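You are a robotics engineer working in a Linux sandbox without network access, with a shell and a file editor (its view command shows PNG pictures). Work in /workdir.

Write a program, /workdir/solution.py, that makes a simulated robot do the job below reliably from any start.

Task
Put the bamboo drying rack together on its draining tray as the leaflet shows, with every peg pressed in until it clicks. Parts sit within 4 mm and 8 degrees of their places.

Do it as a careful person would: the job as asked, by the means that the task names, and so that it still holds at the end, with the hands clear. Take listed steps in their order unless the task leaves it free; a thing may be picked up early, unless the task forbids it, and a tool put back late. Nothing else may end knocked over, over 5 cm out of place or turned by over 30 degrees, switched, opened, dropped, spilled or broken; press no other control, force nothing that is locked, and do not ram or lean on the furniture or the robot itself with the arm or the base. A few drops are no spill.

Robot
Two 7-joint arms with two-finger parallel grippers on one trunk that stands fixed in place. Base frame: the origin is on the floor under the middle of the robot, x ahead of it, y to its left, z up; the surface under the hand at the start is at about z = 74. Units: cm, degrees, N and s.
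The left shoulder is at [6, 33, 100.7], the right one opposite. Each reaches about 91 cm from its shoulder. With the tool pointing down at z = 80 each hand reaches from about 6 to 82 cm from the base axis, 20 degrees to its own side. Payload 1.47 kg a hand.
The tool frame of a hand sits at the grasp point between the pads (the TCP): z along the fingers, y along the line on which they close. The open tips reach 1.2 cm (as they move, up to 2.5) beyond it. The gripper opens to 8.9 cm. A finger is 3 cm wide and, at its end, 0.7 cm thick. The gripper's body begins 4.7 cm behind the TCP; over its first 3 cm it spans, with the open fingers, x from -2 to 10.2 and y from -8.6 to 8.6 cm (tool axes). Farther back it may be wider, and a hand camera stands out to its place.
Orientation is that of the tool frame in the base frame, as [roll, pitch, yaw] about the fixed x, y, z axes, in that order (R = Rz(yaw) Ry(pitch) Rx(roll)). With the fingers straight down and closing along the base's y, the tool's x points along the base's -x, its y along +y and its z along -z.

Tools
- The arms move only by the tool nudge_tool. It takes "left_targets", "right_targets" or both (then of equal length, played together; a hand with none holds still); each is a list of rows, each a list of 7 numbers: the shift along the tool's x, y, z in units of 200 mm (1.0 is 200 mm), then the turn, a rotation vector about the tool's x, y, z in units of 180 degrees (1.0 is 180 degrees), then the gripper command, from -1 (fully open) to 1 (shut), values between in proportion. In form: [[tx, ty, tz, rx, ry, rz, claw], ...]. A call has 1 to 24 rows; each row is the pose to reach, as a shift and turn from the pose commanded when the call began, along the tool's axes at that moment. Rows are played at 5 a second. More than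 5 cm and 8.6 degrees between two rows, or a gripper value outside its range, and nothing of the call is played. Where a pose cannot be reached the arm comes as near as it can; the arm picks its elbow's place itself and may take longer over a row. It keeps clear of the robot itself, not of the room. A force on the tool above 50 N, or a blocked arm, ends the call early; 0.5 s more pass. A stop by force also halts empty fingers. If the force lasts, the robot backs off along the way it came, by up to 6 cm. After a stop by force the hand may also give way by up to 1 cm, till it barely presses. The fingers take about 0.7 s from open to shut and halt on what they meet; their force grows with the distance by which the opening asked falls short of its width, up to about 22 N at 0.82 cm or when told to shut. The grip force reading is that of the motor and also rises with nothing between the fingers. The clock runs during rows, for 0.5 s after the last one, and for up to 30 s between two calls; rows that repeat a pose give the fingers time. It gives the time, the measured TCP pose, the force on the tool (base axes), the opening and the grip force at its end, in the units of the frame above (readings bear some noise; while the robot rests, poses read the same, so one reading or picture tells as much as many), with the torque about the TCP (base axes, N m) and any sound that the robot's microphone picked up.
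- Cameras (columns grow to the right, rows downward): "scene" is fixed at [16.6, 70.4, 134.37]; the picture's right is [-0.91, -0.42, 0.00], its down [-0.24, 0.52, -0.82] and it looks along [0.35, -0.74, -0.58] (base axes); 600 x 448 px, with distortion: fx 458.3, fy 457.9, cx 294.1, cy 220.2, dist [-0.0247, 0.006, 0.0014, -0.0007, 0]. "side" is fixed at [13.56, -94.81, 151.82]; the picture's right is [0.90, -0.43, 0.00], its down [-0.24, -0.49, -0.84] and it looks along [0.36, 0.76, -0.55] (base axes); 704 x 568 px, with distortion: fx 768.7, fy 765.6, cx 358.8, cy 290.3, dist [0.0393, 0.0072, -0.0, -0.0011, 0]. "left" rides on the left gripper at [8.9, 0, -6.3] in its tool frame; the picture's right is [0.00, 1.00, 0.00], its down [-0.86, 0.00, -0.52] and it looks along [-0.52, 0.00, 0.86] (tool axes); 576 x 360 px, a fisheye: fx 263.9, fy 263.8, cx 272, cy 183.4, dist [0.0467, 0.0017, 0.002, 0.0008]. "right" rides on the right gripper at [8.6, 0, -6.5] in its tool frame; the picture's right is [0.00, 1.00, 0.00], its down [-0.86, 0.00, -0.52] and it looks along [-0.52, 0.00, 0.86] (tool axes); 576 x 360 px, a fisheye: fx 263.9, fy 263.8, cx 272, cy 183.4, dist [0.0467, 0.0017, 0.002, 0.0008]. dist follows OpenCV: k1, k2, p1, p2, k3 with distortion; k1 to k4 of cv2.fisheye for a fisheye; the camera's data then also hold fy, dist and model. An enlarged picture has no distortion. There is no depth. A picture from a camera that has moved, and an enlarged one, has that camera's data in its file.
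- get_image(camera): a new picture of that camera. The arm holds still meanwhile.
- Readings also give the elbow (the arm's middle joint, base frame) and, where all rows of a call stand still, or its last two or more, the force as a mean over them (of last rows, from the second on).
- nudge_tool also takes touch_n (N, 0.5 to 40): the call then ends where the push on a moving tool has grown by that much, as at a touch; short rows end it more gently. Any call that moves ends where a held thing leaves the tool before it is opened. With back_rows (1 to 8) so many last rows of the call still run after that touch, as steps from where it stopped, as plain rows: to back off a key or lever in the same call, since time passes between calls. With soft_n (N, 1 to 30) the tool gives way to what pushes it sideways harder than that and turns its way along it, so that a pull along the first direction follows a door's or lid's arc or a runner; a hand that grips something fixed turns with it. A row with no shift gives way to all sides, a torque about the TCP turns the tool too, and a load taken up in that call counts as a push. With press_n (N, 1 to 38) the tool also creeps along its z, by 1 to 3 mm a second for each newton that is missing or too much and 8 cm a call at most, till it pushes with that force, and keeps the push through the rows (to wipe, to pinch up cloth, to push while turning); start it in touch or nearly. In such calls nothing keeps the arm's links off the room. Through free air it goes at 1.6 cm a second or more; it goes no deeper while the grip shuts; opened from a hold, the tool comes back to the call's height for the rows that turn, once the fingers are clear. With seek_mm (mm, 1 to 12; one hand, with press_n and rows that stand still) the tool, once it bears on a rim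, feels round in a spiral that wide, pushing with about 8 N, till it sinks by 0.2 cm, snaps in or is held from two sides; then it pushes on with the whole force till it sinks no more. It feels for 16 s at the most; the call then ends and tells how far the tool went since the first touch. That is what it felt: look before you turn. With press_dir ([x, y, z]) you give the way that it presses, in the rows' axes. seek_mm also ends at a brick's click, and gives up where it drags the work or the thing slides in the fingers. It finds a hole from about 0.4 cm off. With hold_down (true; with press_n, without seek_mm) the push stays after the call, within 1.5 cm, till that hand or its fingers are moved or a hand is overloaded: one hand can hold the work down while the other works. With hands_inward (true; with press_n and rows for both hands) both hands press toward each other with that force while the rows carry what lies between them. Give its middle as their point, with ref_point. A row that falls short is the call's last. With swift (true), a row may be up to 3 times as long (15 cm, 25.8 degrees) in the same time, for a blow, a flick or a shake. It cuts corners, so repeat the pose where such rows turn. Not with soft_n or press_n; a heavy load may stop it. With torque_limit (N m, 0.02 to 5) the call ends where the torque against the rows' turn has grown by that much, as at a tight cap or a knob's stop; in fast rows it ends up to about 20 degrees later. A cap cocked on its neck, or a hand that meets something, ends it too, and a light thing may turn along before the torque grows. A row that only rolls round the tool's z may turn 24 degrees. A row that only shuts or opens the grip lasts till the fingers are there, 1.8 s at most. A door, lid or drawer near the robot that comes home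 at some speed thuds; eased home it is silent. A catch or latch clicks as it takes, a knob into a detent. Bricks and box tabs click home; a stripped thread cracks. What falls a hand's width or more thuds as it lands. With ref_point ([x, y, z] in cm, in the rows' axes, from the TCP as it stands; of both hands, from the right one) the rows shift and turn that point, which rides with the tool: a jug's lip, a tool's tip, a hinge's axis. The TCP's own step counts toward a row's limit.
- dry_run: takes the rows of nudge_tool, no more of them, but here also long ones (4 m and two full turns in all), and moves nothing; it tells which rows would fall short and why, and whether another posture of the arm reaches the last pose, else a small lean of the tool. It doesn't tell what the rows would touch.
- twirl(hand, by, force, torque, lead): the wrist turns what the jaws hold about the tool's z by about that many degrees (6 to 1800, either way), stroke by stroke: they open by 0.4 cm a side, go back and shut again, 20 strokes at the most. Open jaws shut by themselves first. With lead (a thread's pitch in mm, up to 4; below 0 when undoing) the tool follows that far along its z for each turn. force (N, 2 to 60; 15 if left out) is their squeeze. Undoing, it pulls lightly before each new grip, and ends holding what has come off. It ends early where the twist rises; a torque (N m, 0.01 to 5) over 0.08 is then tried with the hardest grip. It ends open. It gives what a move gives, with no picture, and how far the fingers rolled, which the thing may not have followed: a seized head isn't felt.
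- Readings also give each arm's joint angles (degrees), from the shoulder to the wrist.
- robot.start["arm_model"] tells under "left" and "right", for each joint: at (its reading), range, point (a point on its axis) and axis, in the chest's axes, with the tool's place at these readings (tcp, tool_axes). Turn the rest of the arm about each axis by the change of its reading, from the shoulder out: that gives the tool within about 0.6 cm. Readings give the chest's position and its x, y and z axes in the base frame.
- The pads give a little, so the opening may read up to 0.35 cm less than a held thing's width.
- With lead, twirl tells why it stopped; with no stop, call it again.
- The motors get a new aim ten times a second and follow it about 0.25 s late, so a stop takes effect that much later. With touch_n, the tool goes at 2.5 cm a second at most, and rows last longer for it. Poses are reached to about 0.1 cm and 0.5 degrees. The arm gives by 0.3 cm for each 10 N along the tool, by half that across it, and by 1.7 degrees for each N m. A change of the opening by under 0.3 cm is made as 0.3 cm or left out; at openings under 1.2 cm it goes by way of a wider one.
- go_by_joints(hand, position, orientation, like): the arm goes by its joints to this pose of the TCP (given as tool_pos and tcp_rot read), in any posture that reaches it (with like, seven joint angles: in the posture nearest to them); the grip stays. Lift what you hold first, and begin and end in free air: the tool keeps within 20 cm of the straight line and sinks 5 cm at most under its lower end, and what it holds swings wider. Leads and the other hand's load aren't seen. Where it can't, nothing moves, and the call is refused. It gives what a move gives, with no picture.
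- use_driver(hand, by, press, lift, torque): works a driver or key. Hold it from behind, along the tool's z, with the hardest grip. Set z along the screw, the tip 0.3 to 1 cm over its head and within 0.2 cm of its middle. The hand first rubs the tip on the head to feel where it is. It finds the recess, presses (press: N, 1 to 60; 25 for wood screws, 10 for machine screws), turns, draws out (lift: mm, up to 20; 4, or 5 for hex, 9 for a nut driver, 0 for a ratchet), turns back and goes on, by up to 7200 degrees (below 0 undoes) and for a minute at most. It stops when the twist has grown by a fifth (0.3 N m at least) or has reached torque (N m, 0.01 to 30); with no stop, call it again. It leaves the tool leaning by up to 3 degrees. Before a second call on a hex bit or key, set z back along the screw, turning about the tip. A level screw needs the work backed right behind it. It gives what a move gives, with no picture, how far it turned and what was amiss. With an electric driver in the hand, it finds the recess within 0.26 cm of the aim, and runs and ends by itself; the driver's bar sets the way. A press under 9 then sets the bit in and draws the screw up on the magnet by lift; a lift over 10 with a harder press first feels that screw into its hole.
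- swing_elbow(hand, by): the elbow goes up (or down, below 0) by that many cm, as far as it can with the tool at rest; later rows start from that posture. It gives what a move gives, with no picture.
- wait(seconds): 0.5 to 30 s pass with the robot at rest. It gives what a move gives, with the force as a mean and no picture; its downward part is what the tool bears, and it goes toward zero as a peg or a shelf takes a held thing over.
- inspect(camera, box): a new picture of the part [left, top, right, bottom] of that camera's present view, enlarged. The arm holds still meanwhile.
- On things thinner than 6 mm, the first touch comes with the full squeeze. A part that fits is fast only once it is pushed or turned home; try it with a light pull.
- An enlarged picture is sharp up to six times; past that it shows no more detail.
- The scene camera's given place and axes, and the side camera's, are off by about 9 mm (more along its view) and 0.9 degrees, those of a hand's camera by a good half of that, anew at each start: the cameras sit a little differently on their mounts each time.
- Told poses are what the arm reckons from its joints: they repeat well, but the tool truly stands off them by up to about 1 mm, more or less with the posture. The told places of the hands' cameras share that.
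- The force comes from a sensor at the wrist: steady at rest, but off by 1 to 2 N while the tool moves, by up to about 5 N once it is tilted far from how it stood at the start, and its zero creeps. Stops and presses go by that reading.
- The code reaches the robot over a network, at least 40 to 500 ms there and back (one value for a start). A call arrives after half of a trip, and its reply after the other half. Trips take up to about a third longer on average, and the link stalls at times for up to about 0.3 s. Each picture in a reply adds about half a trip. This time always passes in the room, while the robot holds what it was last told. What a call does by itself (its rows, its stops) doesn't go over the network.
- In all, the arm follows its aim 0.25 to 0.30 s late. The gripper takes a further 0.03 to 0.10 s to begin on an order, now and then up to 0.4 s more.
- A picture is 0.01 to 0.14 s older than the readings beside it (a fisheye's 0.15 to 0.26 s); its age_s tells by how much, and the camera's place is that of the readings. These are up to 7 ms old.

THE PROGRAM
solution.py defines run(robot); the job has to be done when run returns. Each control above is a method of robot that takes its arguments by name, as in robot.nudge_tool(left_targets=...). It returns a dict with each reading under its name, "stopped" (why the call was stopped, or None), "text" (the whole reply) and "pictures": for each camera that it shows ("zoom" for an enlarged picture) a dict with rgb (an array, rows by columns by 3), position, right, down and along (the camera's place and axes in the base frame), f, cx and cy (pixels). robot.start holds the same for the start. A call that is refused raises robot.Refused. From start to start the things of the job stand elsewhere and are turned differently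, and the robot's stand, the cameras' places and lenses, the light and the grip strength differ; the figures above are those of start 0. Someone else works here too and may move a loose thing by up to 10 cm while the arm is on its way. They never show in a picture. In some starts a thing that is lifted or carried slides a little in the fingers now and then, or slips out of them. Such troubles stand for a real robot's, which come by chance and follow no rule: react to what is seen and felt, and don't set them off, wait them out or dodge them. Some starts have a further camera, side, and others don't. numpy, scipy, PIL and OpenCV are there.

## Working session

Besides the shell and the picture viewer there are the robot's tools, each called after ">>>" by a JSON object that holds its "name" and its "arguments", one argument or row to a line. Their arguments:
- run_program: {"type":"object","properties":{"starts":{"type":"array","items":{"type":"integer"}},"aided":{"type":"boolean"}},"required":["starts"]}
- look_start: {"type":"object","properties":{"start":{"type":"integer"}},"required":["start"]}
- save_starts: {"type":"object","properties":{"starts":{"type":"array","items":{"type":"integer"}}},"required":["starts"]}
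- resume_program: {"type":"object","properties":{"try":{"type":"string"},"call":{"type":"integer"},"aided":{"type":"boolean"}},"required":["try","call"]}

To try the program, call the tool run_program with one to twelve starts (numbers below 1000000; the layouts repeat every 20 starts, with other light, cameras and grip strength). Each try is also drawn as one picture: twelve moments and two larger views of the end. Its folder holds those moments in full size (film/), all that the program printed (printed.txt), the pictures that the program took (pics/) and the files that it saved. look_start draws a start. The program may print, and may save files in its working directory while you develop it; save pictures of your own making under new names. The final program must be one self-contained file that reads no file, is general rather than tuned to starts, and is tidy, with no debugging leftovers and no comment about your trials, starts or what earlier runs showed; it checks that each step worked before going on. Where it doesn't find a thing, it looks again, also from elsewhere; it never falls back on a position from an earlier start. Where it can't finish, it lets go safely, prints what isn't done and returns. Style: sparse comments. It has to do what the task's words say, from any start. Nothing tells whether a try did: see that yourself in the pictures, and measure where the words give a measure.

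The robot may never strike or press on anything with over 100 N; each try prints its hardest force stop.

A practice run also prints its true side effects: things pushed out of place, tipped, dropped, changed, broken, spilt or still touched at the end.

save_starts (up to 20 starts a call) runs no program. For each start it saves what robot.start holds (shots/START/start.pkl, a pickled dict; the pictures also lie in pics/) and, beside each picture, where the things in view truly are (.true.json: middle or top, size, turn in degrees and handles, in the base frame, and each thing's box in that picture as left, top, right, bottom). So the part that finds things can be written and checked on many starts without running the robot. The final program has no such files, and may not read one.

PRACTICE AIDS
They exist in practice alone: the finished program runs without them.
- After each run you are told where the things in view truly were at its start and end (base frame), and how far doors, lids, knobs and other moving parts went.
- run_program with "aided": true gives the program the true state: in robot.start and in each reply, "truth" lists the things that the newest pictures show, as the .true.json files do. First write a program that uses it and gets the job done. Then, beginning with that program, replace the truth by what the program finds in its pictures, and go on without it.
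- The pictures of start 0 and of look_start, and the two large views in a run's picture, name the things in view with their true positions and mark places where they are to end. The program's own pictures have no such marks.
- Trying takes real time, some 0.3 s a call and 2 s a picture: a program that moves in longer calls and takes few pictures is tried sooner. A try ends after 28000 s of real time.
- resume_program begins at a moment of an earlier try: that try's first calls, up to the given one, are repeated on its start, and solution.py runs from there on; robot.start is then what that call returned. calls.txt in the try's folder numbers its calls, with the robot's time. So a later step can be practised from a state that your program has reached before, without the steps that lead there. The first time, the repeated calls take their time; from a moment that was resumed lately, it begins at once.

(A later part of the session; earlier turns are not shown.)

```bash
cd /workdir; cat dev/c_vision.py
```

```text
# ---------------------------------------------------------------- seeing

TABLE_COLOUR = np.array([140, 120, 98], np.float32)


def sample(image, uv):
    pts = np.ascontiguousarray(uv.reshape(-1, 2), np.float32)
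    pad = -len(pts) % 1024
    grid = np.vstack([pts, np.zeros((pad, 2), np.float32)]).reshape(-1, 1024, 2)
    if not len(grid):
        return np.zeros(uv.shape[:-1] + image.shape[2:], np.float32)
    values = cv2.remap(image, grid, None, cv2.INTER_LINEAR, borderMode=cv2.BORDER_REPLICATE)
    return values.reshape(-1, *image.shape[2:])[:len(pts)].reshape(uv.shape[:-1] + image.shape[2:])


def hidden(eye, points, pose, boxes, grow, depth=1):
    """Which points lie behind one of the boxes, seen from the eye; with a greater depth, also before them."""
    back = inv(pose)
    origin = apply(back, eye)
    ray = apply(back, points) - origin
    ray = np.where(np.abs(ray) < 1e-9, 1e-9, ray)[:, None]
    a, b = (boxes[:, 0] - grow - origin) / ray, (boxes[:, 1] + grow - origin) / ray
    enter, leave = np.minimum(a, b).max(2), np.maximum(a, b).min(2)
    return ((enter < leave) & (enter < depth) & (leave > 0)).any(1)


class Camera:
    """What is learnt about one hand's camera: how it sits on its mount, and its colour balance."""

    def __init__(self):
        self.error = np.eye(4)
        self.gains = None


class View:
    def __init__(self, picture, camera, tool, width):
        self.camera, self.tool, self.lens = camera, tool, picture
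        self.told = camera_pose(picture)
        self.slack = np.eye(4)
        self.fingers = finger_boxes(width)
        rgb = cv2.GaussianBlur(np.asarray(picture["rgb"], np.float32), (0, 0), 0.7)
        h, w, _ = rgb.shape
        x, y = np.meshgrid(np.arange(w), np.arange(h))
        usable = (x > 3) & (y > 3) & (x < w - 4) & (y < h - 4)
        usable &= np.hypot(x - picture["cx"], y - picture["cy"]) < 1.1 * picture["f"]
        self.usable = usable.astype(np.float32)
        if camera.gains is None:
            camera.gains = TABLE_COLOUR / self.table_colour(rgb)
        r, g, b = np.moveaxis(rgb * camera.gains, 2, 0)
        self.channels = np.dstack([r + g - 1.3 * b, 2 * (b - r), 1.5 * b, 2.5 * (g - 1.22 * b)])

    @property
    def pose(self):
        return self.told @ self.camera.error @ self.slack

    @property
    def eye(self):
        return self.pose[:3, 3]

    def project(self, points):
        pose, lens = self.pose, self.lens
        d = (points - pose[:3, 3]) @ pose[:3, :3]
        r = np.hypot(d[..., 0], d[..., 1]) + 1e-9
        angle = np.minimum(np.arctan2(r, d[..., 2]), 1.5)
        a2, k = angle * angle, lens["dist"]
        scale = angle * (1 + a2 * (k[0] + a2 * (k[1] + a2 * (k[2] + a2 * k[3])))) / r
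        return np.stack([lens["cx"] + lens["f"] * scale * d[..., 0], lens["cy"] + lens["fy"] * scale * d[..., 1]], -1)

    def free(self, things=()):
        """The part of the picture that neither the fingers nor these things take up."""
        mask = self.usable.copy()
        solids = [(t.pose, t.shape.boxes) for t in things if t.shape.hides]
        for pose, boxes in [(self.tool, self.fingers)] + solids:
            for one in boxes + [[-0.15], [0.15]]:
                for piece in pieces(one, 4.0):
                    uv = self.project(apply(pose, piece))
                    cv2.fillConvexPoly(mask, cv2.convexHull(uv.round().astype(np.int32)), 0)
        return mask

    def sees(self, points, things):
        seen = sample(self.usable, self.project(points)) > 0.99
        seen &= ~hidden(self.eye, points, self.tool, self.fingers, 0.08)
        for thing in things:
            seen[seen] = ~hidden(self.eye, points[seen], thing.pose, thing.shape.boxes, -0.03)
        return seen

    def likeness(self, uv, shape):
        """From 0 to 1, how much these pixels have the shape's colour."""
        _, cool, white, yellow = np.moveaxis(sample(self.channels, uv), -1, 0)
        if shape is TRAY:
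            return np.clip((cool + 45) / 20, 0, 1) * (white < 280)
        return np.clip((yellow - 14) / 16, 0, 1)

    def table_colour(self, rgb):
        x, y = np.meshgrid(np.arange(42, 80.0), np.arange(-25, 40.0))
        uv = self.project(np.stack([x, y, 0 * x + TABLE], -1))
        colours = sample(rgb, uv)[sample(self.free(), uv) > 0.99]
        colours = colours[colours.max(1) > 40]
        warm = np.log((colours[:, 0] + 12) / (colours[:, 2] + 12))
        # The table is the commonest of the warm colours; the tray is bluer, floor and bamboo are yellower.
        levels = np.arange(0.1, 0.7, 0.01)
        votes = [np.sum(np.abs(warm - v) < 0.04) for v in levels]
        return np.median(colours[np.abs(warm - levels[np.argmax(votes)]) < 0.05], 0)


def camera_pose(picture):
    u, _, vt = np.linalg.svd(np.c_[picture["right"], picture["down"], picture["along"]])
    pose = frame(picture["position"])
    pose[:3, :3] = u @ vt
    return pose


def pieces(one, length):
    """The corners of a box, cut into pieces short enough to stay straight in a fisheye's picture."""
    cuts = [np.linspace(a, b, int(np.ceil((b - a) / length)) + 1) for a, b in one.T]
    return [list(itertools.product(*spans)) for spans in itertools.product(*(zip(c, c[1:]) for c in cuts))]


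def facing(poses, eye):
    """Poses of a round thing, turned about its axis so that x points at the eye."""
    out = poses.copy()
    z = poses[..., :3, 2]
    y = unit(np.cross(z, eye - poses[..., :3, 3] + (1e-4, 0, 0)))
    out[..., :3, 0], out[..., :3, 1] = np.cross(y, z), y
    return out


def visible_edges(view, thing, others):
    """The thing's edges that should show, in the base frame: points, tangents, ways out, channels."""
    pose = facing(thing.pose, view.eye) if thing.shape.round else thing.pose
    e = thing.shape.outline(pose, view.eye)
    points, tangents, outs = apply(pose, e["point"]), e["tangent"] @ pose[:3, :3].T, e["out"] @ pose[:3, :3].T
    others = [t for t in others if t is not thing]
    seen = view.sees(points + 0.1 * outs, others) & view.sees(points, others + [thing] * (not thing.shape.round))
    rim = e["channel"] == YELLOW
    for other in others + [thing]:
        if other.shape.bamboo:  # bamboo has no silhouette before bamboo
            test = seen & rim
            beside = points[test] + 0.12 * outs[test] * (1 if other is thing else 2)
            seen[test] = ~hidden(view.eye, beside, other.pose, other.shape.boxes, 0, depth=9)
    return points[seen], tangents[seen], outs[seen], e["channel"][seen]


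def match_edges(view, thing, others, reach):
    """For each visible edge point: the point, its normal in the picture, its channel, its offset and its strength."""
    points, tangents, outs, channel = visible_edges(view, thing, others)
    uv = view.project(points)
    along = unit(view.project(points + 0.01 * tangents) - uv)
    normals = np.c_[along[:, 1], -along[:, 0]]
    normals *= np.sign(((view.project(points + 0.01 * outs) - uv) * normals).sum(1))[:, None]
    steps = np.arange(-reach - 1.5, reach + 1.6, 0.5)
    line = uv[:, None] + steps[:, None] * normals[:, None]
    rows = np.arange(len(points))
    profile = sum(sample(view.channels, line + k * along[:, None])[rows, :, channel] for k in (-1, 0, 1)) / 3
    slope, steps = profile[:, :-4] - profile[:, 4:], steps[2:-2]
    inner = slope[:, 1:-1]
    peaks = np.where((inner >= slope[:, :-2]) & (inner >= slope[:, 2:]), inner, 0)
    best = (peaks * np.exp(-0.5 * (steps[1:-1] / reach) ** 2)).argmax(1) + 1
    a, b, c = slope[rows, best - 1], slope[rows, best], slope[rows, best + 1]
    offsets = steps[best] + 0.25 * np.clip((a - c) / np.minimum(a - 2 * b + c, -1e-6), -1, 1)
    return points, normals, channel, offsets, np.clip((peaks[rows, best - 1] - 6) / 20, 0, 1)


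def motion_rows(view, points, normals, origin, axes):
    """Pixels along the normals for each cm of shift along, and each degree of turn about, the axes."""
    uv = view.project(points)
    pull = np.stack([((view.project(points + 1e-3 * e) - uv) * normals).sum(1) * 1e3 for e in np.eye(3)], 1)
    return np.c_[pull @ axes, np.radians(np.cross(points - origin, pull) @ axes)]


def motion(step, origin, axes):
    """The move that shifts along the axes and turns about them at the origin."""
    move = frame(rotvec=axes @ step[3:])
    move[:3, 3] = origin - move[:3, :3] @ origin + axes @ step[:3]
    return move


RESTING = (1, 1, 0.03, 0.05, 0.05, 5)
LOOSE = (1, 1, 1, 5, 5, 5)
PIXEL_NOISE = np.array([0.8, 0.8, 0.8, 1.5])  # by channel


def fit(views, things, others=(), sigma=RESTING, axes=np.eye(3), reaches=(4, 3, 2, 1.5), errors=()):
    """Moves the things as one till their edges lie on those in the views.

    Errors of the cameras' poses are fitted along; each is a transform, its freedom, and the views that it bears on.
    """
    others = list(things) + [t for t in others if t not in things]
    prior = np.concatenate([sigma] + [freedom for _, freedom, _ in errors]) ** -2.0
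    origin, moved = things[0].place, np.zeros(6)
    for reach in reaches:
        blocks, offsets, weights = [], [], []
        for view, thing in itertools.product(views, things):
            points, normals, channel, off, weight = match_edges(view, thing, others, reach)
            rows = [motion_rows(view, points, normals, origin, axes)]
            if errors:
                own = -motion_rows(view, points, normals, view.eye, view.pose[:3, :3])
                rows += [own * (view in where) for _, _, where in errors]
            blocks.append(np.hstack(rows))
            offsets.append(off)
            weights.append(weight / PIXEL_NOISE[channel] ** 2)
        J, r, w = np.vstack(blocks), np.concatenate(offsets), np.concatenate(weights)
        state = np.concatenate([moved] + [np.r_[T[:3, 3], rotvec_of(T)] for T, _, _ in errors])
        step = np.zeros(len(prior))
        for width in (1.0, 0.5, 0.3, 0.3):
            Jw = J.T * (w / (1 + ((r - J @ step) / (width * reach)) ** 2) ** 2)
            step = np.linalg.solve(Jw @ J + np.diag(prior), Jw @ r - prior * state)
        moved = moved + step[:6]
        move = motion(step[:6], origin, axes)
        origin = apply(move, origin)
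        for thing in things:
            pose = move @ thing.pose
            thing.pose = swung(thing.pose, pose[:3, 2], pose[:3, 3]) if thing.shape.round else pose
        for (T, _, _), change in zip(errors, step[6:].reshape(-1, 2, 3)):
            T[:] = T @ frame(*change)


def fit_mount(views, tray):
    """Learns from its views of the tray how a camera sits on its mount."""
    errors = [(views[0].camera.error, [1] * 6, views)] + [(view.slack, [0.03] * 3 + [0.04] * 3, [view]) for view in views]
    fit(views, [tray], reaches=(12, 9, 6, 4, 3, 2, 1.5, 1.5), errors=errors)


def support(views, thing, others=()):
    """How well the pictures bear a thing out: the share of its edges found in place, and their number."""
    found = total = 0
    for view in views:
        points, _, _, offsets, weights = match_edges(view, thing, others, 2)
        slack = np.maximum(1.2, 0.07 * view.lens["f"] / np.linalg.norm(points - view.eye, axis=1))
        found += np.sum(np.minimum(2 * weights, 1) * (np.abs(offsets) < slack))
        total += len(points)
    return found / max(total, 1), total


def contrast(views, shape, poses, margin, others=()):
    """For many poses at once: how much the inside stands out along the outline."""
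    total, count = np.zeros(len(poses)), np.zeros(len(poses))
    edges = shape.edges[shape.edges["channel"] == COOL] if shape is TRAY else shape.edges
    edges = edges[np.random.default_rng(0).permutation(len(edges))[:400 if shape.bamboo else 70]]
    inward = min(margin, 0.15) if shape is CUP else margin
    for view in views:
        free, eye = view.free(others), view.eye
        for first in range(0, len(poses), 2000):
            part = slice(first, first + 2000)
            turned = facing(poses[part], eye) if shape.round else poses[part]
            turns, places = turned[:, :3, :3], turned[:, :3, 3]
            k, n = np.nonzero(shape.shown(edges, np.einsum("kij,ki->kj", turns, eye - places), turns[:, 2]))
            points, outs = ((turns @ edges[name].T)[k, :, n] for name in ("point", "out"))
            inner, outer = (view.project(places[k] + points + d * outs) for d in (-inward, margin))
            step = (sample(view.channels, inner) - sample(view.channels, outer))[np.arange(len(n)), edges["channel"][n]]
            ok = (sample(free, inner) > 0.99) & (sample(free, outer) > 0.99)
            total[part] += np.bincount(k, np.tanh(step / 45) * ok, len(turns))
            count[part] += np.bincount(k, ok, len(turns))
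    return total / (count + 15)


class Hull:
    """A grid over a box of space: where the views allow a thing of the shape's colour, and where they ask for one."""

    def __init__(self, views, shape, room, known):
        self.step, self.origin = 0.8 if shape is TRAY else 0.3, room[0]
        axes = [np.arange(a, b + 1e-6, self.step) for a, b in room.T]
        self.points = np.stack(np.meshgrid(*axes, indexing="ij"), -1)
        votes = []
        for view in views:
            uv = view.project(self.points)
            votes.append(np.where(sample(view.free(known), uv) > 0.99, view.likeness(uv, shape), 2))
        votes = np.sort(votes + [np.full(self.points.shape[:3], 2)], 0)
        shown = (votes < 2).sum(0)
        # Of four views or more, one may have something else in front.
        self.miss = np.where(shown > 0, 1 - np.minimum(np.where(shown > 3, votes[1], votes[0]), 1), 0.3)
        if shape is not TRAY:  # the floor has the bamboo's colour, but all over
            width = int(9 / self.step)
            self.miss[uniform_filter(((self.miss < 0.5) & (shown > 0)) * 1.0, (width, width, 1)) > 0.75] = 1

    def miss_at(self, points):
        index = np.round((points - self.origin) / self.step).astype(int)
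        return self.miss[tuple(np.clip(index, 0, np.array(self.miss.shape) - 1).T)]

    def fill(self, shape, turns):
        """The poses with these turns at which the shape lies within the hull."""
        anchors, out = self.points[self.miss < 0.5], []
        for turn in turns:
            spots = anchors - apply(turn, shape.core[0])
            misses = np.zeros(len(spots))
            for i, point in enumerate(apply(turn, shape.core)):
                misses += self.miss_at(spots + point)
                keep = misses < 0.7 + 0.1 * i
                spots, misses = spots[keep], misses[keep]
            out.append(poses_at(spots, turn))
        return np.concatenate(out)


def poses_at(spots, turn):
    poses = np.tile(turn, (len(spots), 1, 1))
    poses[:, :3, 3] = spots
    return poses


def best_apart(poses, scores, shape, count):
    """The best poses that are not next to a better one."""
    found = []
    while len(found) < count and len(poses) and scores.max() > 0.2:
        best = poses[scores.argmax()]
        found.append(best)
        apart = np.linalg.norm(poses[:, :3, 3] - best[:3, 3], axis=1) > 1.5
        axes = [2] if shape.round else [0, 1, 2]
        apart |= (poses[:, :3, axes] * best[:3, axes]).sum(1).min(1) < 0.95
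        poses, scores = poses[apart], scores[apart]
    return found


def search_upright(views, shape, area, level, count, known=()):
    """Likely poses, best first, of a shape that stands upright at this level within the area."""
    z = level + (0 if shape is TRAY else shape.size[2] / 2)
    reach = shape.size[2] / 2 if shape is PEG else 0
    hull = Hull(views, shape, box(*area, (z - reach, z + reach)), known)
    if shape is CUP:
        poses = poses_at(hull.points.reshape(-1, 3), np.eye(4))
    else:
        poses = hull.fill(shape, [flat(0, 0, 0, yaw) for yaw in range(0, 1 if shape.round else shape.period, 3)])
        poses = poses[np.abs(poses[:, 2, 3] - z) < hull.step / 2]
        poses[:, 2, 3] = z
    return best_apart(poses, contrast(views, shape, poses, 0.7 if shape is TRAY else 0.35, known), shape, count)


def search_fallen(views, shape, area, count, known):
    """Likely poses, best first, of a bamboo part that lies in any way within the area."""
    hull = Hull(views, shape, box(*area, (TABLE + 0.6, TABLE + 9)), known)
    step = 80 / shape.size.max()
    along_x = frame(rotvec=(0, 90 * shape.round, 0))
    lines = hull.fill(shape, [flat(0, 0, 0, yaw) @ frame(rotvec=(0, pitch, 0)) @ along_x
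                              for pitch in np.arange(0, 90 if shape.round else 35, step)
                              for yaw in np.arange(0, 360, step / np.cos(np.radians(pitch)))])
    if shape.round:
        ways = [np.eye(4), frame(rotvec=(180, 0, 0))]
    else:
        ways = [flat(0, 0, 0, yaw) @ frame(rotvec=(roll, 0, 0))
                for yaw in range(0, shape.period, 180) for roll in (0, 90, 180, 270)]
    lines = lines[np.random.default_rng(0).permutation(len(lines))[:40000 // len(ways)]]
    poses = np.concatenate([lines @ way for way in ways])
    return best_apart(poses, contrast(views, shape, poses, 0.35, known), shape, count)


def slide_in(views, thing, others, spans, axes=np.eye(3), origin=None, margin=0.2):
    """Tries the thing on a grid of shifts and turns (span and step for each of six) and leaves it at the best."""
    ranges = [np.arange(-span, span + 1e-6, step) if span else [0] for span, step in spans]
    steps = np.array(list(itertools.product(*ranges)))
    origin = thing.place if origin is None else origin
    turns = Rotation.from_rotvec(steps[:, 3:] @ axes.T, degrees=True).as_matrix()
    poses = np.tile(np.eye(4), (len(steps), 1, 1))
    poses[:, :3, :3] = turns @ thing.pose[:3, :3]
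    poses[:, :3, 3] = turns @ (thing.place - origin) + origin + steps[:, :3] @ axes.T
    scores = contrast(views, thing.shape, poses, margin, [t for t in others if t is not thing])
    scores -= 0.02 * np.sum((steps / [max(span, 1e-6) for span, _ in spans]) ** 2, 1)
    thing.pose = poses[scores.argmax()]
```

```bash
cd /workdir; cat dev/d_arm.py; sed -n 1,260p dev/e_plan.py
```

```text
# ---------------------------------------------------------------- moving

OPEN = 8.87


class Arm:
    def __init__(self, robot, side):
        self.robot, self.side = robot, side
        self.sign = 1 if side == "left" else -1
        start = robot.start
        model = start["arm_model"][side]
        points = np.array(model["point"])
        self.shoulder = points[1] @ np.array(start["chest axes"]) + start["chest position"]
        self.span = np.linalg.norm(points[3] - points[1]) + np.linalg.norm(points[4] - points[3])
        wrist = (points[5] - model["tcp"]) @ np.array(model["tool_axes"]).T
        self.wrist_back, self.wrist_aside = -wrist[2], np.hypot(*wrist[:2])
        self.camera = Camera()
        self.load = None
        self.clicked = False
        self.read(start)
        self.aim, self.settled, self.opening = self.pose, 1, OPEN
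        self.idle_force = self.force
        self.mount = inv(self.pose) @ camera_pose(start["pictures"][side])

    def read(self, reply):
        self.pose = frame(reply[self.side + "_tool_pos"])
        self.pose[:3, :3] = Rotation.from_euler("xyz", reply[self.side + "_tcp_rot"], degrees=True).as_matrix()
        self.joints = np.array(reply[self.side + "_joint angles"])
        self.width = reply[self.side + "_width"]
        self.force = np.array(reply[self.side + "_ft_force"])
        self.listen(reply)
        if self.load:
            self.load.pose = self.pose @ self.load.offset

    @property
    def push(self):
        return self.force - self.idle_force

    def listen(self, reply):
        self.clicked |= any(word in str(reply.get("heard")) for word in ("snap", "click"))

    def reach(self, tool):
        """How much of the arm's stretch is left at this pose, and about how far its last joint is turned."""
        x, y, z = apply(inv(tool), self.shoulder)
        spare = self.span - np.hypot(np.hypot(x, y) - self.wrist_aside, z + self.wrist_back)
        return spare, np.degrees(np.arctan2(-y, -x))

    def path(self, start, goal, twist, stride):
        """Straight steps to the goal, rolling the way round that the wrist allows."""
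        lean = swing(start[:3, 2], goal[:3, 2])
        leant = swung(start, goal[:3, 2], goal[:3, 3])
        roll = rotvec_of(inv(leant) @ goal)[2]
        wanted = twist + wrap(self.reach(leant)[1] - twist) - self.reach(goal)[1]
        roll += 360 * round((wanted - roll) / 360)
        shift = goal[:3, 3] - start[:3, 3]
        n = int(np.ceil(max(1, np.linalg.norm(shift) / stride, np.hypot(np.linalg.norm(lean), roll) / 8)))
        steps = []
        for t in np.arange(1, n + 1) / n:
            steps.append(frame(rotvec=lean * t) @ start @ frame(rotvec=(0, 0, roll * t)))
            steps[-1][:3, 3] = start[:3, 3] + shift * t
        return steps

    def route(self, goals, stride):
        twist = self.reach(self.aim)[1]
        twist += 360 * round((self.sign * self.joints[6] - twist) / 360)
        steps = [self.aim]
        for goal in goals:
            steps += self.path(steps[-1], goal, twist, stride)
            twist = self.reach(goal)[1]
        return steps[1:]

    def play(self, steps, **options):
        """Plays the poses as rows; tells whether nothing stopped them."""
        for part in np.array_split(steps, np.ceil(len(steps) / 24)):
            changes = inv(self.aim) @ part
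            rows = [[*d[:3, 3] / 20, *rotvec_of(d) / 180, 1 - 2 * self.opening / OPEN] for d in changes]
            reply = self.robot.nudge_tool(**{self.side + "_targets": np.array(rows).tolist()}, **options)
            self.read(reply)
            self.aim = part[-1]
            if reply["stopped"] or "press_n" in options or "as far as the arm can" in reply["text"]:
                self.aim, self.settled = self.pose, 0
            if reply["stopped"]:
                return False
        return True

    def move(self, *goals, stride=4.0):
        """Goes through the goals in free air; tells whether it got there."""
        if not self.play(self.route(goals, stride) + [goals[-1]]):
            return False
        # Rows count from the commanded pose, which after a stop is known only through the readings.
        miss = inv(self.aim) @ self.pose
        distance, angle = gap(self.pose, goals[-1])
        self.settled = self.settled + 1 if distance < 0.15 and angle < 0.6 else 1
        self.aim = self.aim @ frame(miss[:3, 3] / self.settled, rotvec_of(miss) / self.settled)
        return distance < 0.6 and angle < 2.5

    def feel(self, *goals, force, stride):
        """Goes slowly through the goals; tells whether a touch of that force ended the move."""
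        return not self.play(self.route(goals, stride) + [goals[-1]], touch_n=force)

    def feel_round(self):
        """Feels round for a hole on whose rim the load stands."""
        self.play([self.aim] * 4, press_n=8, seek_mm=5, press_dir=(-self.aim[2, :3]).tolist())

    def grip(self, opening):
        self.opening = opening
        self.play([self.aim] * 2)

    def look(self):
        reply = self.robot.get_image(camera=self.side)
        self.listen(reply)
        return View(reply["pictures"][self.side], self.camera, self.pose, self.width)

    def looking(self, eye, target, heading):
        """The tool pose that puts the camera at `eye`, looking at the target."""
        camera = flat(0, 0, 0, heading) @ DOWN_TOOL @ self.mount
        return swung(camera, np.subtract(target, eye), eye) @ inv(self.mount)

    def park(self):
        """Takes the hand out of the way and brings the elbow back up if it has wandered."""
        home = flat(38, 42 * self.sign, TABLE + 32, 90 * self.sign) @ DOWN_TOOL
        arrived = self.move(raised(self.aim, max(0, TABLE + 24 - self.aim[2, 3])), home)
        if abs(self.joints[2]) > 35 or not arrived:
            x, y, _ = home[:3, 3] - self.shoulder
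            like = [-self.sign * np.degrees(np.arctan2(y, x)), -25, 0, 125, 0, 80, self.sign * self.reach(home)[1]]
            orientation = Rotation.from_matrix(home[:3, :3]).as_euler("xyz", degrees=True)
            with contextlib.suppress(self.robot.Refused):
                self.read(self.robot.go_by_joints(hand=self.side, position=home[:3, 3].tolist(),
                                                  orientation=orientation.tolist(), like=np.array(like).tolist()))
                self.aim, self.settled = self.pose, 0


# ---------------------------------------------------------------- planning

def distance_to(points, pose, boxes):
    """The least distance, up to 3 cm, from the points to the boxes; below 0 if one is inside."""
    local = apply(inv(pose), points)
    local = local[((local > boxes[:, 0].min(0) - 3) & (local < boxes[:, 1].max(0) + 3)).all(1)]
    least = 3.0
    for lo, hi in boxes:
        d = np.maximum(lo - local, local - hi)
        d = d[d.max(1) < least]
        if len(d):
            least = min(least, (np.linalg.norm(np.maximum(d, 0), axis=1) + np.minimum(d.max(1), 0)).min())
    return least


def lowest(pose, boxes):
    return (boxes * pose[2, :3]).min(1).sum(1).min() + pose[2, 3]


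def skins(things, but=None):
    """Points on the things; those of the leaflet stand a little before it."""
    return np.vstack([apply(t.pose, t.shape.skin + 1.5 * UP * (t.shape is LEAFLET)) for t in things if t is not but])


def overlap(a, b):
    points, least = (a.shape.core, 0.3) if a.shape.round else (np.vstack([a.shape.core, a.shape.skin]), -0.2)
    return distance_to(apply(a.pose, points), b.pose, b.shape.boxes) < least


def clearance(points, tool, opening):
    boxes = hand_boxes(opening)
    return min(distance_to(points, tool, boxes), lowest(tool, boxes) - TABLE + 0.2)


def backed_off(tool, by):
    return tool @ frame((0, 0, -by))


def face_turn(shape, face):
    """A thing's faces are counted in quarter turns from its top; this frame has z out of that face."""
    return frame(rotvec=(0, 90 * face, 0) if shape.round else (90 * face, 0, 0))


class Grasp:
    """The tool's pose in a thing's frame, with the face that the hand comes from."""

    def __init__(self, tool, face, width, cost=0.0):
        self.tool, self.face, self.width, self.cost = tool, face, width, cost


LEANS = (0, 10, 20, 28, 35, -10)  # above 0 the camera's side goes up
PEG_GRIP = 3.2  # how far the fingertips reach down a peg or the cup


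@functools.cache
def grasps_of(shape, face):
    turn = face_turn(shape, face)
    _, hy, hz = np.abs(turn[:3, :3].T @ shape.size) / 2
    grasps = []
    for lean in LEANS:
        slant = np.sin(np.radians(lean))
        if shape.round and face != 1:
            spots = [((-1.2 * slant, 0, hz - PEG_GRIP), 0, 0)]
        else:
            z = max(0.3 - hz, -1.0) + 1.55 * abs(slant)
            if shape.round:
                along = [2.1]
            elif face % 2:
                along = [4.4, -4.4, 6.5, -6.5]
            else:
                along = [k * x for x in (0, 1.5, 3, 5, 7, 9) for k in {1, -1 if x else 1} if x < 4 or shape is RAIL]
            spots = [((x, 0, z), heading, (x / 4) ** 2) for x in along for heading in (0, 180)]
        for tips, heading, cost in spots:
            tool = turn @ flat(*tips, heading) @ frame(rotvec=(0, lean, 0)) @ DOWN_TOOL
            cost += (lean / 22) ** 2 + (lean < 0) * (lean / 12) ** 2
            grasps.append(Grasp(backed_off(tool, tip_reach(2 * hy)), face, 2 * hy, cost))
    return sorted(grasps, key=lambda grasp: grasp.cost)


def spins(pose, step=12):
    return [(pose @ flat(0, 0, 0, yaw), 0) for yaw in range(0, 360, step)]


def rolled(poses, axis, step, count):
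    """The poses, also rolled a little about an axis, at a cost."""
    return [(pose @ frame(rotvec=np.multiply(axis, k * step)), cost + (3 * k / count) ** 2)
            for pose, cost in poses for k in range(-count, count + 1)]


def pick_poses(thing, face):
    """Poses that the hand may take the thing to have: the closing fingers square it."""
    if not thing.shape.round:
        return rolled([(thing.pose, 0)], (1, 0, 0), *((2, 2) if thing.shape is SHELF else (4, 3)))
    if face == 1:
        return rolled([(facing(thing.pose, thing.place + 1e3 * UP), 0)], UP, 6, 3)
    return spins(thing.pose)


def place_poses(shape, goal):
    """Poses that are as good as the goal, or nearly."""
    if shape.round:
        return spins(goal)
    return rolled(spins(goal, shape.period), (1, 0, 0), 2.5 if shape is RAIL else 1.5, 2)


def strain(arm, tools):
    """How awkward these poses are for the arm; infinite where it can't take them."""
    spare, twist = np.array([arm.reach(tool) for tool in tools]).T
    spare, twist = spare.min(), np.abs(twist).max()
    if spare < 0.3 or twist > 164:
        return np.inf
    x, y, _ = tools[0][:3, 3]
    across = -arm.sign * y - 0.5 * (x - 35)
    excess = [(5 - spare) / 1.8, (1.2 - spare) * 5, (twist - 70) / 60, (twist - 152) / 3, across / 5]
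    return np.sum(np.maximum(excess, 0) ** 2)


class Hold:
    """A hand on a thing that has this pose, and how far the fingers may open there."""

    def __init__(self, arm, grasp, pose, opening, cost):
        self.arm, self.grasp, self.pose, self.opening, self.cost = arm, grasp, pose, opening, cost

    @property
    def tool(self):
        return self.pose @ self.grasp.tool


def best_hold(arm, grasp, poses, points, limit=60):
    """The cheapest hold, below the limit, on a thing at one of these poses."""
    ranked = []
    for pose, cost in poses:
        tool = pose @ grasp.tool
        ranked.append((cost + strain(arm, [tool, raised(tool, 6), backed_off(tool, 7)]), len(ranked), pose))
    best = None
    for cost, _, pose in sorted(ranked):
        if cost >= limit:
            break
        tool = pose @ grasp.tool
        for spread, penalty in ((1.5, 0), (0.8, 0.7)):
            opening = grasp.width + spread
            # A rolled hand stays higher, so that its lower finger clears the table.
            rise = max(0, TABLE + 0.25 - lowest(tool, finger_boxes(opening)))
            room = min(clearance(points, backed_off(raised(tool, rise), back), opening) for back in (0, 3))
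            total = cost + penalty + 4 * rise + 8 * max(0, 0.45 - room)
            if room > 0.08 and rise < 0.6 and total < limit:
                best, limit = Hold(arm, grasp, raised(pose, rise), opening, total), total
            if room > 0.4:
                break
    return best


def plan_pick(arms, thing, goals, things, limit):
    """The best hold to take the thing by: one that serves at a goal too, or else one to hand it over from."""
    points, best = skins(things, thing), None
    for face in range(3 if thing.shape.round else 4):
        poses = pick_poses(thing, face)
        tilt = min(angle_between((pose @ face_turn(thing.shape, face))[:3, 2], UP) for pose, cost in poses if not cost)
        for grasp, arm in itertools.product(grasps_of(thing.shape, face), arms if tilt < 60 else ()):
            cost = grasp.cost + (tilt / 25) ** 2 + 5 * min(face, 4 - face) + thing.failures[arm]
            pick = cost < limit and best_hold(arm, grasp, poses, points, limit - cost)
            if pick and face == 0:
                place = best_hold(arm, grasp, goals, points, limit - cost - pick.cost)
                pick, cost = (pick, cost + place.cost) if place else (None, cost)
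            if pick:
                pick.cost = limit = pick.cost + cost
                best = pick
    return best


def plan_poke(arms, point, points):
    """The best tool pose that has the tips of the shut fingers at the point, with its arm."""
    holds = []
    for arm, lean in itertools.product(arms, LEANS[:4]):
        tool = backed_off(frame(rotvec=(0, lean, 0)) @ DOWN_TOOL, tip_reach(0))
        poses = [(pose, (lean / 12) ** 2) for pose, _ in spins(frame(point))]
        holds.append(best_hold(arm, Grasp(tool, 0, 0), poses, points))
    if not any(holds):
        raise Trouble("no hand reaches there")
    return min(filter(None, holds), key=lambda hold: hold.cost)


def plan_handover(giver, taker, face, goals, things, spot):
    """Where the giver is to hold its load over the spot, and the other hand's hold on that face of it."""
    thing, best, limit = giver.load, None, 80
    points, hand = skins(things, thing), Hand(giver.width)
    for grasp in grasps_of(thing.shape, face):
        if grasp.cost >= limit:
            break
        place = face or best_hold(taker, grasp, goals, points)
        base = grasp.cost + (0 if face else place.cost if place else 30)
        opening = grasp.width + 2
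        for offset, _ in spins(thing.offset, 90 if thing.shape.round else 360):
            giving = inv(offset)
            room = min(distance_to(apply(giving, hand.skin), backed_off(grasp.tool, back), hand_boxes(opening))
                       for back in (0, 3))
            for yaw in (0, 25, -25, 50, -50) if room > 0.1 else ():
                # The hands form a V, each leaning to its own side.
                a, b = giving[:3, 2], grasp.tool[:3, 2]
                turn = Rotation.align_vectors([-UP, (0, -giver.sign, 0)], unit([a + b, a - b]))[0]
                pose = flat(*spot, TABLE + 5, yaw) @ frame(rotvec=turn.as_rotvec(degrees=True))
                cost = base + 3 * max(0, 1.2 - room) + (yaw / 40) ** 2 + sum(
                    strain(arm, [pose @ tool, backed_off(pose @ tool, 8)]) for arm, tool in ((giver, giving), (taker, grasp.tool)))
                if cost >= limit:
                    continue
                while min(distance_to(points, pose, thing.shape.boxes), clearance(points, pose @ giving, OPEN),
                          clearance(points, pose @ grasp.tool, OPEN)) < 1.5:
                    pose, cost = raised(pose, 1), cost + 0.1
                if cost < limit:
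                    best, limit = (pose @ giving, Hold(taker, grasp, pose, opening, cost)), cost
    return best


# ---------------------------------------------------------------- the scene

KIT = {RAIL: 2, SLAT: 4, SHELF: 1, PEG: 8, CUP: 1}
PEG_FOOT = TABLE + 0.9  # where the pegs stand in their block
NONE = (0, 1)  # no span to try along an axis
SLACK = (0.01, 0.01, 0.15, 0.06, 0.06, 0.01)  # how far a camera may stand off its reckoned pose
NEAR = 32  # how far from the camera things are followed
# How a part may have slid in the fingers: spans to try and the freedom of the fit. A peg is seen too nearly end on.
BAR_SLIDES = [([(10, 0.2)] + [NONE] * 5, (0.3, 0.08, 0.01, 0.2, 0.3, 0.2)),
              ([(1.5, 0.15), NONE, (1.5, 0.1), NONE, (20, 2), NONE], (0.3, 0.08, 0.3, 0.2, 3, 0.2))]
SLIDES = {RAIL: BAR_SLIDES, SLAT: BAR_SLIDES, SHELF: BAR_SLIDES, PEG: [],
          CUP: [([NONE, NONE, (1.5, 0.1), NONE, NONE, NONE], (0.08, 0.08, 0.3, 0.2, 0.2, 0.2))]}


class Slot:
    """A place in the rack, in the tray's frame, with how deep the part goes in and the slots that it rests on."""

    def __init__(self, name, shape, pose, depth, bearers=()):
        self.name, self.shape, self.pose, self.depth, self.bearers = name, shape, pose, depth, bearers
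        self.thing = None
        self.tries = 0


def leaflet_slots():
    """The slots in the order of the leaflet."""
    rails = [Slot(f"{name} rail", RAIL, flat(0, y, FLOOR + 1.6), 1.15) for name, y in (("far", RAIL_Y), ("near", -RAIL_Y))]
    slats = [Slot(f"slat {i + 1}", SLAT, flat(x, 0, FLOOR + 2.8, 90), 1.4, rails) for i, x in enumerate(NOTCH_X)]
    shelf = Slot("cup shelf", SHELF, flat(SHELF_X, 0, FLOOR + 2.6, 90), 1.4, rails)
    pegs = [Slot(f"{name} peg of {slat.name}", PEG, flat(x, y, FLOOR + 3.8 - TENON + PEG.size[2] / 2), TENON, [slat])
            for slat, x in zip(slats, NOTCH_X) for name, y in (("far", HOLE_X), ("near", -HOLE_X))]
    cup = Slot("cup", CUP, flat(SHELF_X, 0, FLOOR + CUP.size[2] / 2), 3.4, [shelf])
    return rails + slats + [shelf] + pegs + [cup]


def levelled(pose, like):
    """The pose's place and heading on the table, with the height and tilt of the other pose."""
    out = frame(rotvec=UP * rotvec_of(pose @ inv(like))) @ like
    out[:3, 3] = *pose[:2, 3], like[2, 3]
    return out


def laid_flat(shape, pose):
    """The pose brought exactly to rest on the table, if it nearly is."""
    pose = facing(pose, pose[:3, 3] + 1e3 * UP) if shape.round else pose
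    k = np.abs(pose[2, :3]).argmax()
```

```bash
cd /workdir; sed -n 260,500p dev/e_plan.py
```

```text
    k = np.abs(pose[2, :3]).argmax()
    turn = swing(pose[:3, k] * np.sign(pose[2, k]), UP)
    z = TABLE + shape.size[k] / 2
    if np.linalg.norm(turn) > 5 or abs(pose[2, 3] - z) > 0.3:
        return pose
    out = frame(rotvec=turn) @ pose
    out[:3, 3] = *pose[:2, 3], z
    return out


def turnabouts(thing):
    """The other ways in which a part could lie and have much the same outline."""
    shape = thing.shape
    if shape.round:
        return [thing.pose @ face_turn(shape, 2)] * bool(abs(thing.pose[2, 2]) < 0.95)
    poses = [thing.pose @ flat(0, 0, 0, yaw) @ face_turn(shape, face)
             for yaw in range(0, shape.period, 180) for face in range(4)]
    return [raised(pose, lowest(thing.pose, shape.boxes) - lowest(pose, shape.boxes)) for pose in poses[1:]]


class Scene:
    """What is known about the things on the table."""

    def __init__(self):
        self.tray = None
        self.obstacles = {}
        self.parts = []
        self.homes = []  # shapes and poses of the parts as they were first found
        self.leads = {}  # by shape: where a part went missing
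        self.slots = leaflet_slots()

    def note(self, *args):
        pass

    @property
    def things(self):
        return [self.tray, *self.obstacles.values(), *self.parts]

    @property
    def seated(self):
        return [slot.thing for slot in self.slots if slot.thing]

    @property
    def loose(self):
        return [thing for thing in self.parts if thing.offset is None and thing not in self.seated]

    def lacking(self, shape):
        return KIT[shape] - sum(thing.shape is shape for thing in self.parts)

    def lose(self, thing):
        self.note('lose', thing.shape.name, thing.place)
        self.parts.remove(thing)
        self.leads[thing.shape] = thing.place

    def trial(self, views, thing, pose, sigma, axes=np.eye(3), reaches=(5, 3, 2, 1.5)):
        """Fits the thing from this pose on: the pictures' support for it, and the pose."""
        trial, others = Thing(thing.shape, pose), [t for t in self.things if t is not thing]
        fit(views, [trial], others, sigma, axes, reaches)
        share, count = support(views, trial, others)
        return share * min(1, count / 25), trial.pose

    def slid(self, views, thing, spans, axes=np.eye(3), origin=None):
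        trial = Thing(thing.shape, thing.pose)
        slide_in(views, trial, [t for t in self.things if t is not thing], spans, axes, origin)
        return trial.pose

    # -------- finding

    def right_way_up(self, views, thing, share):
        """Turns the thing about if the pictures bear that out better."""
        trials = [self.trial(views, thing, pose, RESTING) for pose in turnabouts(thing)]
        best, pose = max(trials, key=lambda pair: pair[0], default=(0, None))
        self.note('turnabout', thing.shape.name, share, best)
        if best > share + 0.03:
            thing.pose = laid_flat(thing.shape, pose)

    def plausible(self, thing):
        """Whether the thing rests on something and takes no other part's room."""
        boxes, points = thing.shape.boxes, skins(self.things, self.obstacles[LEAFLET])
        rests = lowest(thing.pose, boxes) < PEG_FOOT + 0.3 or distance_to(points, thing.pose, boxes) < 0.8
        return rests and not any(overlap(thing, other) for other in self.parts)

    def adopt(self, views, shape, poses, sigma, least):
        """Adds the best of these poses that the pictures bear out, as long as such parts are lacking."""
        trials = [Thing(shape, pose) for pose in poses]
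        while self.lacking(shape):
            shares = {}
            for trial in trials:
                share, pose = self.trial(views, trial, trial.pose, sigma, reaches=(5, 3, 2, 1.5))
                trial.pose = levelled(pose, trial.pose) if sigma is RESTING else laid_flat(shape, pose)
                if share > least and self.plausible(trial):
                    shares[trial] = share
            if not shares:
                return
            best = max(shares, key=shares.get)
            self.right_way_up(views, best, shares[best])
            self.parts.append(best)
            trials.remove(best)
            self.note('found', shape.name, best.pose, shares[best])

    def find_upright(self, views, shape, area):
        poses = search_upright(views, shape, area, PEG_FOOT if shape is PEG else TABLE, 2 * self.lacking(shape) + 4,
                               self.things)
        self.adopt(views, shape, poses, RESTING, 0.6 if shape.round else 0.78)

    def find_fallen(self, views, shape, area):
        self.adopt(views, shape, search_fallen(views, shape, area, 8, self.things), LOOSE, 0.68)

    def find_tray(self, views, area):
        """Looks for the tray, with whatever sits in it; tells whether it was found."""
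        for pose in search_upright(views, TRAY, area, TABLE, 3):
            tray = Thing(TRAY, flat(*pose[:3, 3], yaw_of(pose) % 180 - 180))
            rack = [tray] + [Thing(slot.shape, tray.pose @ slot.pose) for slot in self.slots if slot.thing]
            fit(views, rack, sigma=(1, 1, 1, 2, 2, 5), reaches=(8, 6, 4, 3, 2))
            share, count = support(views, tray, rack)
            self.note('tray', tray.pose, share, count)
            if share > 0.75 and count > 80:
                self.tray = Thing(TRAY, flat(*tray.place[:2], TABLE, yaw_of(tray.pose)))
                self.anchor()
                return True
        return False

    def find_leaflet(self, views):
        x, y, _ = self.tray.place
        leaflet = Thing(LEAFLET, flat(x + 21, y + 3, TABLE + 0.55, -90) @ frame(rotvec=(60, 0, 0)))
        slide_in(views, leaflet, [], [(9, 0.6), (18, 2), NONE, NONE, NONE, (12, 2)], margin=0.7)
        fit(views, [leaflet], reaches=(8, 6, 4, 3, 2))
        self.obstacles[LEAFLET] = leaflet

    def locate_block(self):
        """The block lies under the pegs, in two rows of four."""
        spots = np.array([t.place[:2] for t in self.loose if t.shape is PEG and t.pose[2, 2] > 0.95])
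        if len(spots) == KIT[PEG]:
            x, y = np.linalg.svd(spots - spots.mean(0))[2][0]
            self.obstacles[BLOCK] = Thing(BLOCK, flat(*spots.mean(0), TABLE, np.degrees(np.arctan2(y, x))))

    # -------- following

    def anchor(self):
        self.tray.pose = flat(*self.tray.place[:2], TABLE, yaw_of(self.tray.pose))
        for slot in self.slots:
            if slot.thing:
                slot.thing.pose = self.tray.pose @ slot.pose

    def track_rack(self, views):
        """Fits the tray and all that sits in it as one; tells whether it is still there."""
        self.anchor()
        rack, before = [self.tray, *self.seated], self.tray.pose
        if sum(support(views, thing, self.things)[1] for thing in rack) < 80:
            return TRAY not in self.leads
        errors = [(view.slack, SLACK, [view]) for view in views]
        for x, y in ((0, 0), (1, 1), (1, -1), (-1, 1), (-1, -1)):
            self.tray.pose = shifted(before, (0.3 * x, 0.3 * y, 0))
            self.anchor()
            fit(views, rack, self.things, (0.2, 0.2, 0.01, 0.02, 0.02, 0.3), reaches=(8, 5, 3, 2, 1.5), errors=errors)
            shares, counts = np.array([support(views, thing, self.things) for thing in rack]).T
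            self.note('observe', Thing(TRAY, before), self.tray, shares @ counts / max(counts.sum(), 1), int(counts.sum()), views[-1].slack[2, 3].round(2))
            found = shares @ counts > 0.57 * counts.sum()
            # A glance from the side tells that the rack is there, but not well where.
            if found and min(np.linalg.norm((view.tool - before)[:2, 3]) for view in views) < 15:
                return True
            for view in views:
                view.slack[:] = np.eye(4)
            if found:
                break
        self.tray.pose = before
        self.anchor()
        return found

    def track(self, views, thing):
        """Fits a loose part; gives the pictures' support for it, or None if they don't show enough of it."""
        if support(views, thing, self.things)[1] < 25:
            return None
        sigma = (0.3, 0.3, 0.03, 0.05, 0.05, 1.5)
        share, pose = self.trial(views, thing, thing.pose, sigma)
        if share < 0.75:
            spans = [(1.2, 0.15), (1.2, 0.15), NONE, NONE, NONE, (4, 1)]
            other, second = self.trial(views, thing, self.slid(views, thing, spans), sigma)
            if other > share + 0.1:
                share, pose = other, second
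        self.note('observe', thing, Thing(thing.shape, pose), share, support(views, thing, self.things)[1])
        if share < (0.35 if thing.shape.round else 0.55):
            self.lose(thing)
        else:
            thing.pose = levelled(pose, thing.pose)
        return share

    def track_load(self, view, arm):
        """Finds how the part lies in the fingers; gives the picture's support for that."""
        thing, axes = arm.load, arm.pose[:3, :3]
        share, pose = self.trial([view], thing, thing.pose, (0.08, 0.08, 0.01, 0.2, 0.3, 0.2), axes)
        self.note('held', thing, Thing(thing.shape, pose), share, axes)
        axes, pads = thing.pose[:3, :3], apply(arm.pose, UP)
        for spans, sigma in SLIDES[thing.shape] if share < 0.9 else ():
            other, second = self.trial([view], thing, self.slid([view], thing, spans, axes, pads), sigma, axes)
            self.note('held', thing, Thing(thing.shape, second), other, axes, 'loose')
            if other > max(0.6, share + 0.1):
                share, pose = other, second
        thing.pose, thing.offset = pose, inv(arm.pose) @ pose
        return share

    def goal(self, slot, view=None):
        """Where the slot's part is to go; a hole is taken from its bearer as this view shows it."""
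        pose = self.tray.pose @ slot.pose
        if view and slot.shape.round:
            bearer = slot.bearers[0].thing
            share, seen = self.trial([view], bearer, bearer.pose, (0.1, 0.1, 0.01, 0.02, 0.02, 0.4))
            self.note('observe', bearer, Thing(bearer.shape, seen), share, 0)
            if share > 0.6:
                pose = seen @ inv(bearer.pose) @ pose
        return flat(*pose[:2, 3], TABLE + slot.pose[2, 3], yaw_of(pose))

    def seat(self, slot, thing):
        slot.thing = thing
        self.anchor()

    def verify(self, views, slot, thing):
        """Puts the part down as seated in the slot if the pictures show that; else it stays loose."""
        place = thing.pose = self.tray.pose @ slot.pose
        axes, sigma = place[:3, :3], (0.2, 0.2, 0.3, 0.3, 1, 0.5)
        share, pose = self.trial(views, thing, place, sigma, axes)
        if share < 0.85:
            spans = [(0.6, 0.2), (0.6, 0.2), (1.4, 0.2), NONE, NONE if thing.shape.round else (7, 1), NONE]
            other, second = self.trial(views, thing, self.slid(views, thing, spans, axes), sigma, axes)
            if other > share + 0.08:
                share, pose = other, second
        bearings = np.array([(-1, 0, 0), (1, 0, 0)]) * 0.35 * thing.shape.size
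        off = apply(pose, bearings) - apply(place, bearings)
        self.note('verify', slot.name, share, off.ravel())
        if share < (0.35 if thing.shape.round else 0.55):
            self.lose(thing)
        elif off[:, 2].max() > 0.25 or np.abs(off[:, :2]).max() > 0.4:
            thing.pose = pose
        else:
            self.seat(slot, thing)
```

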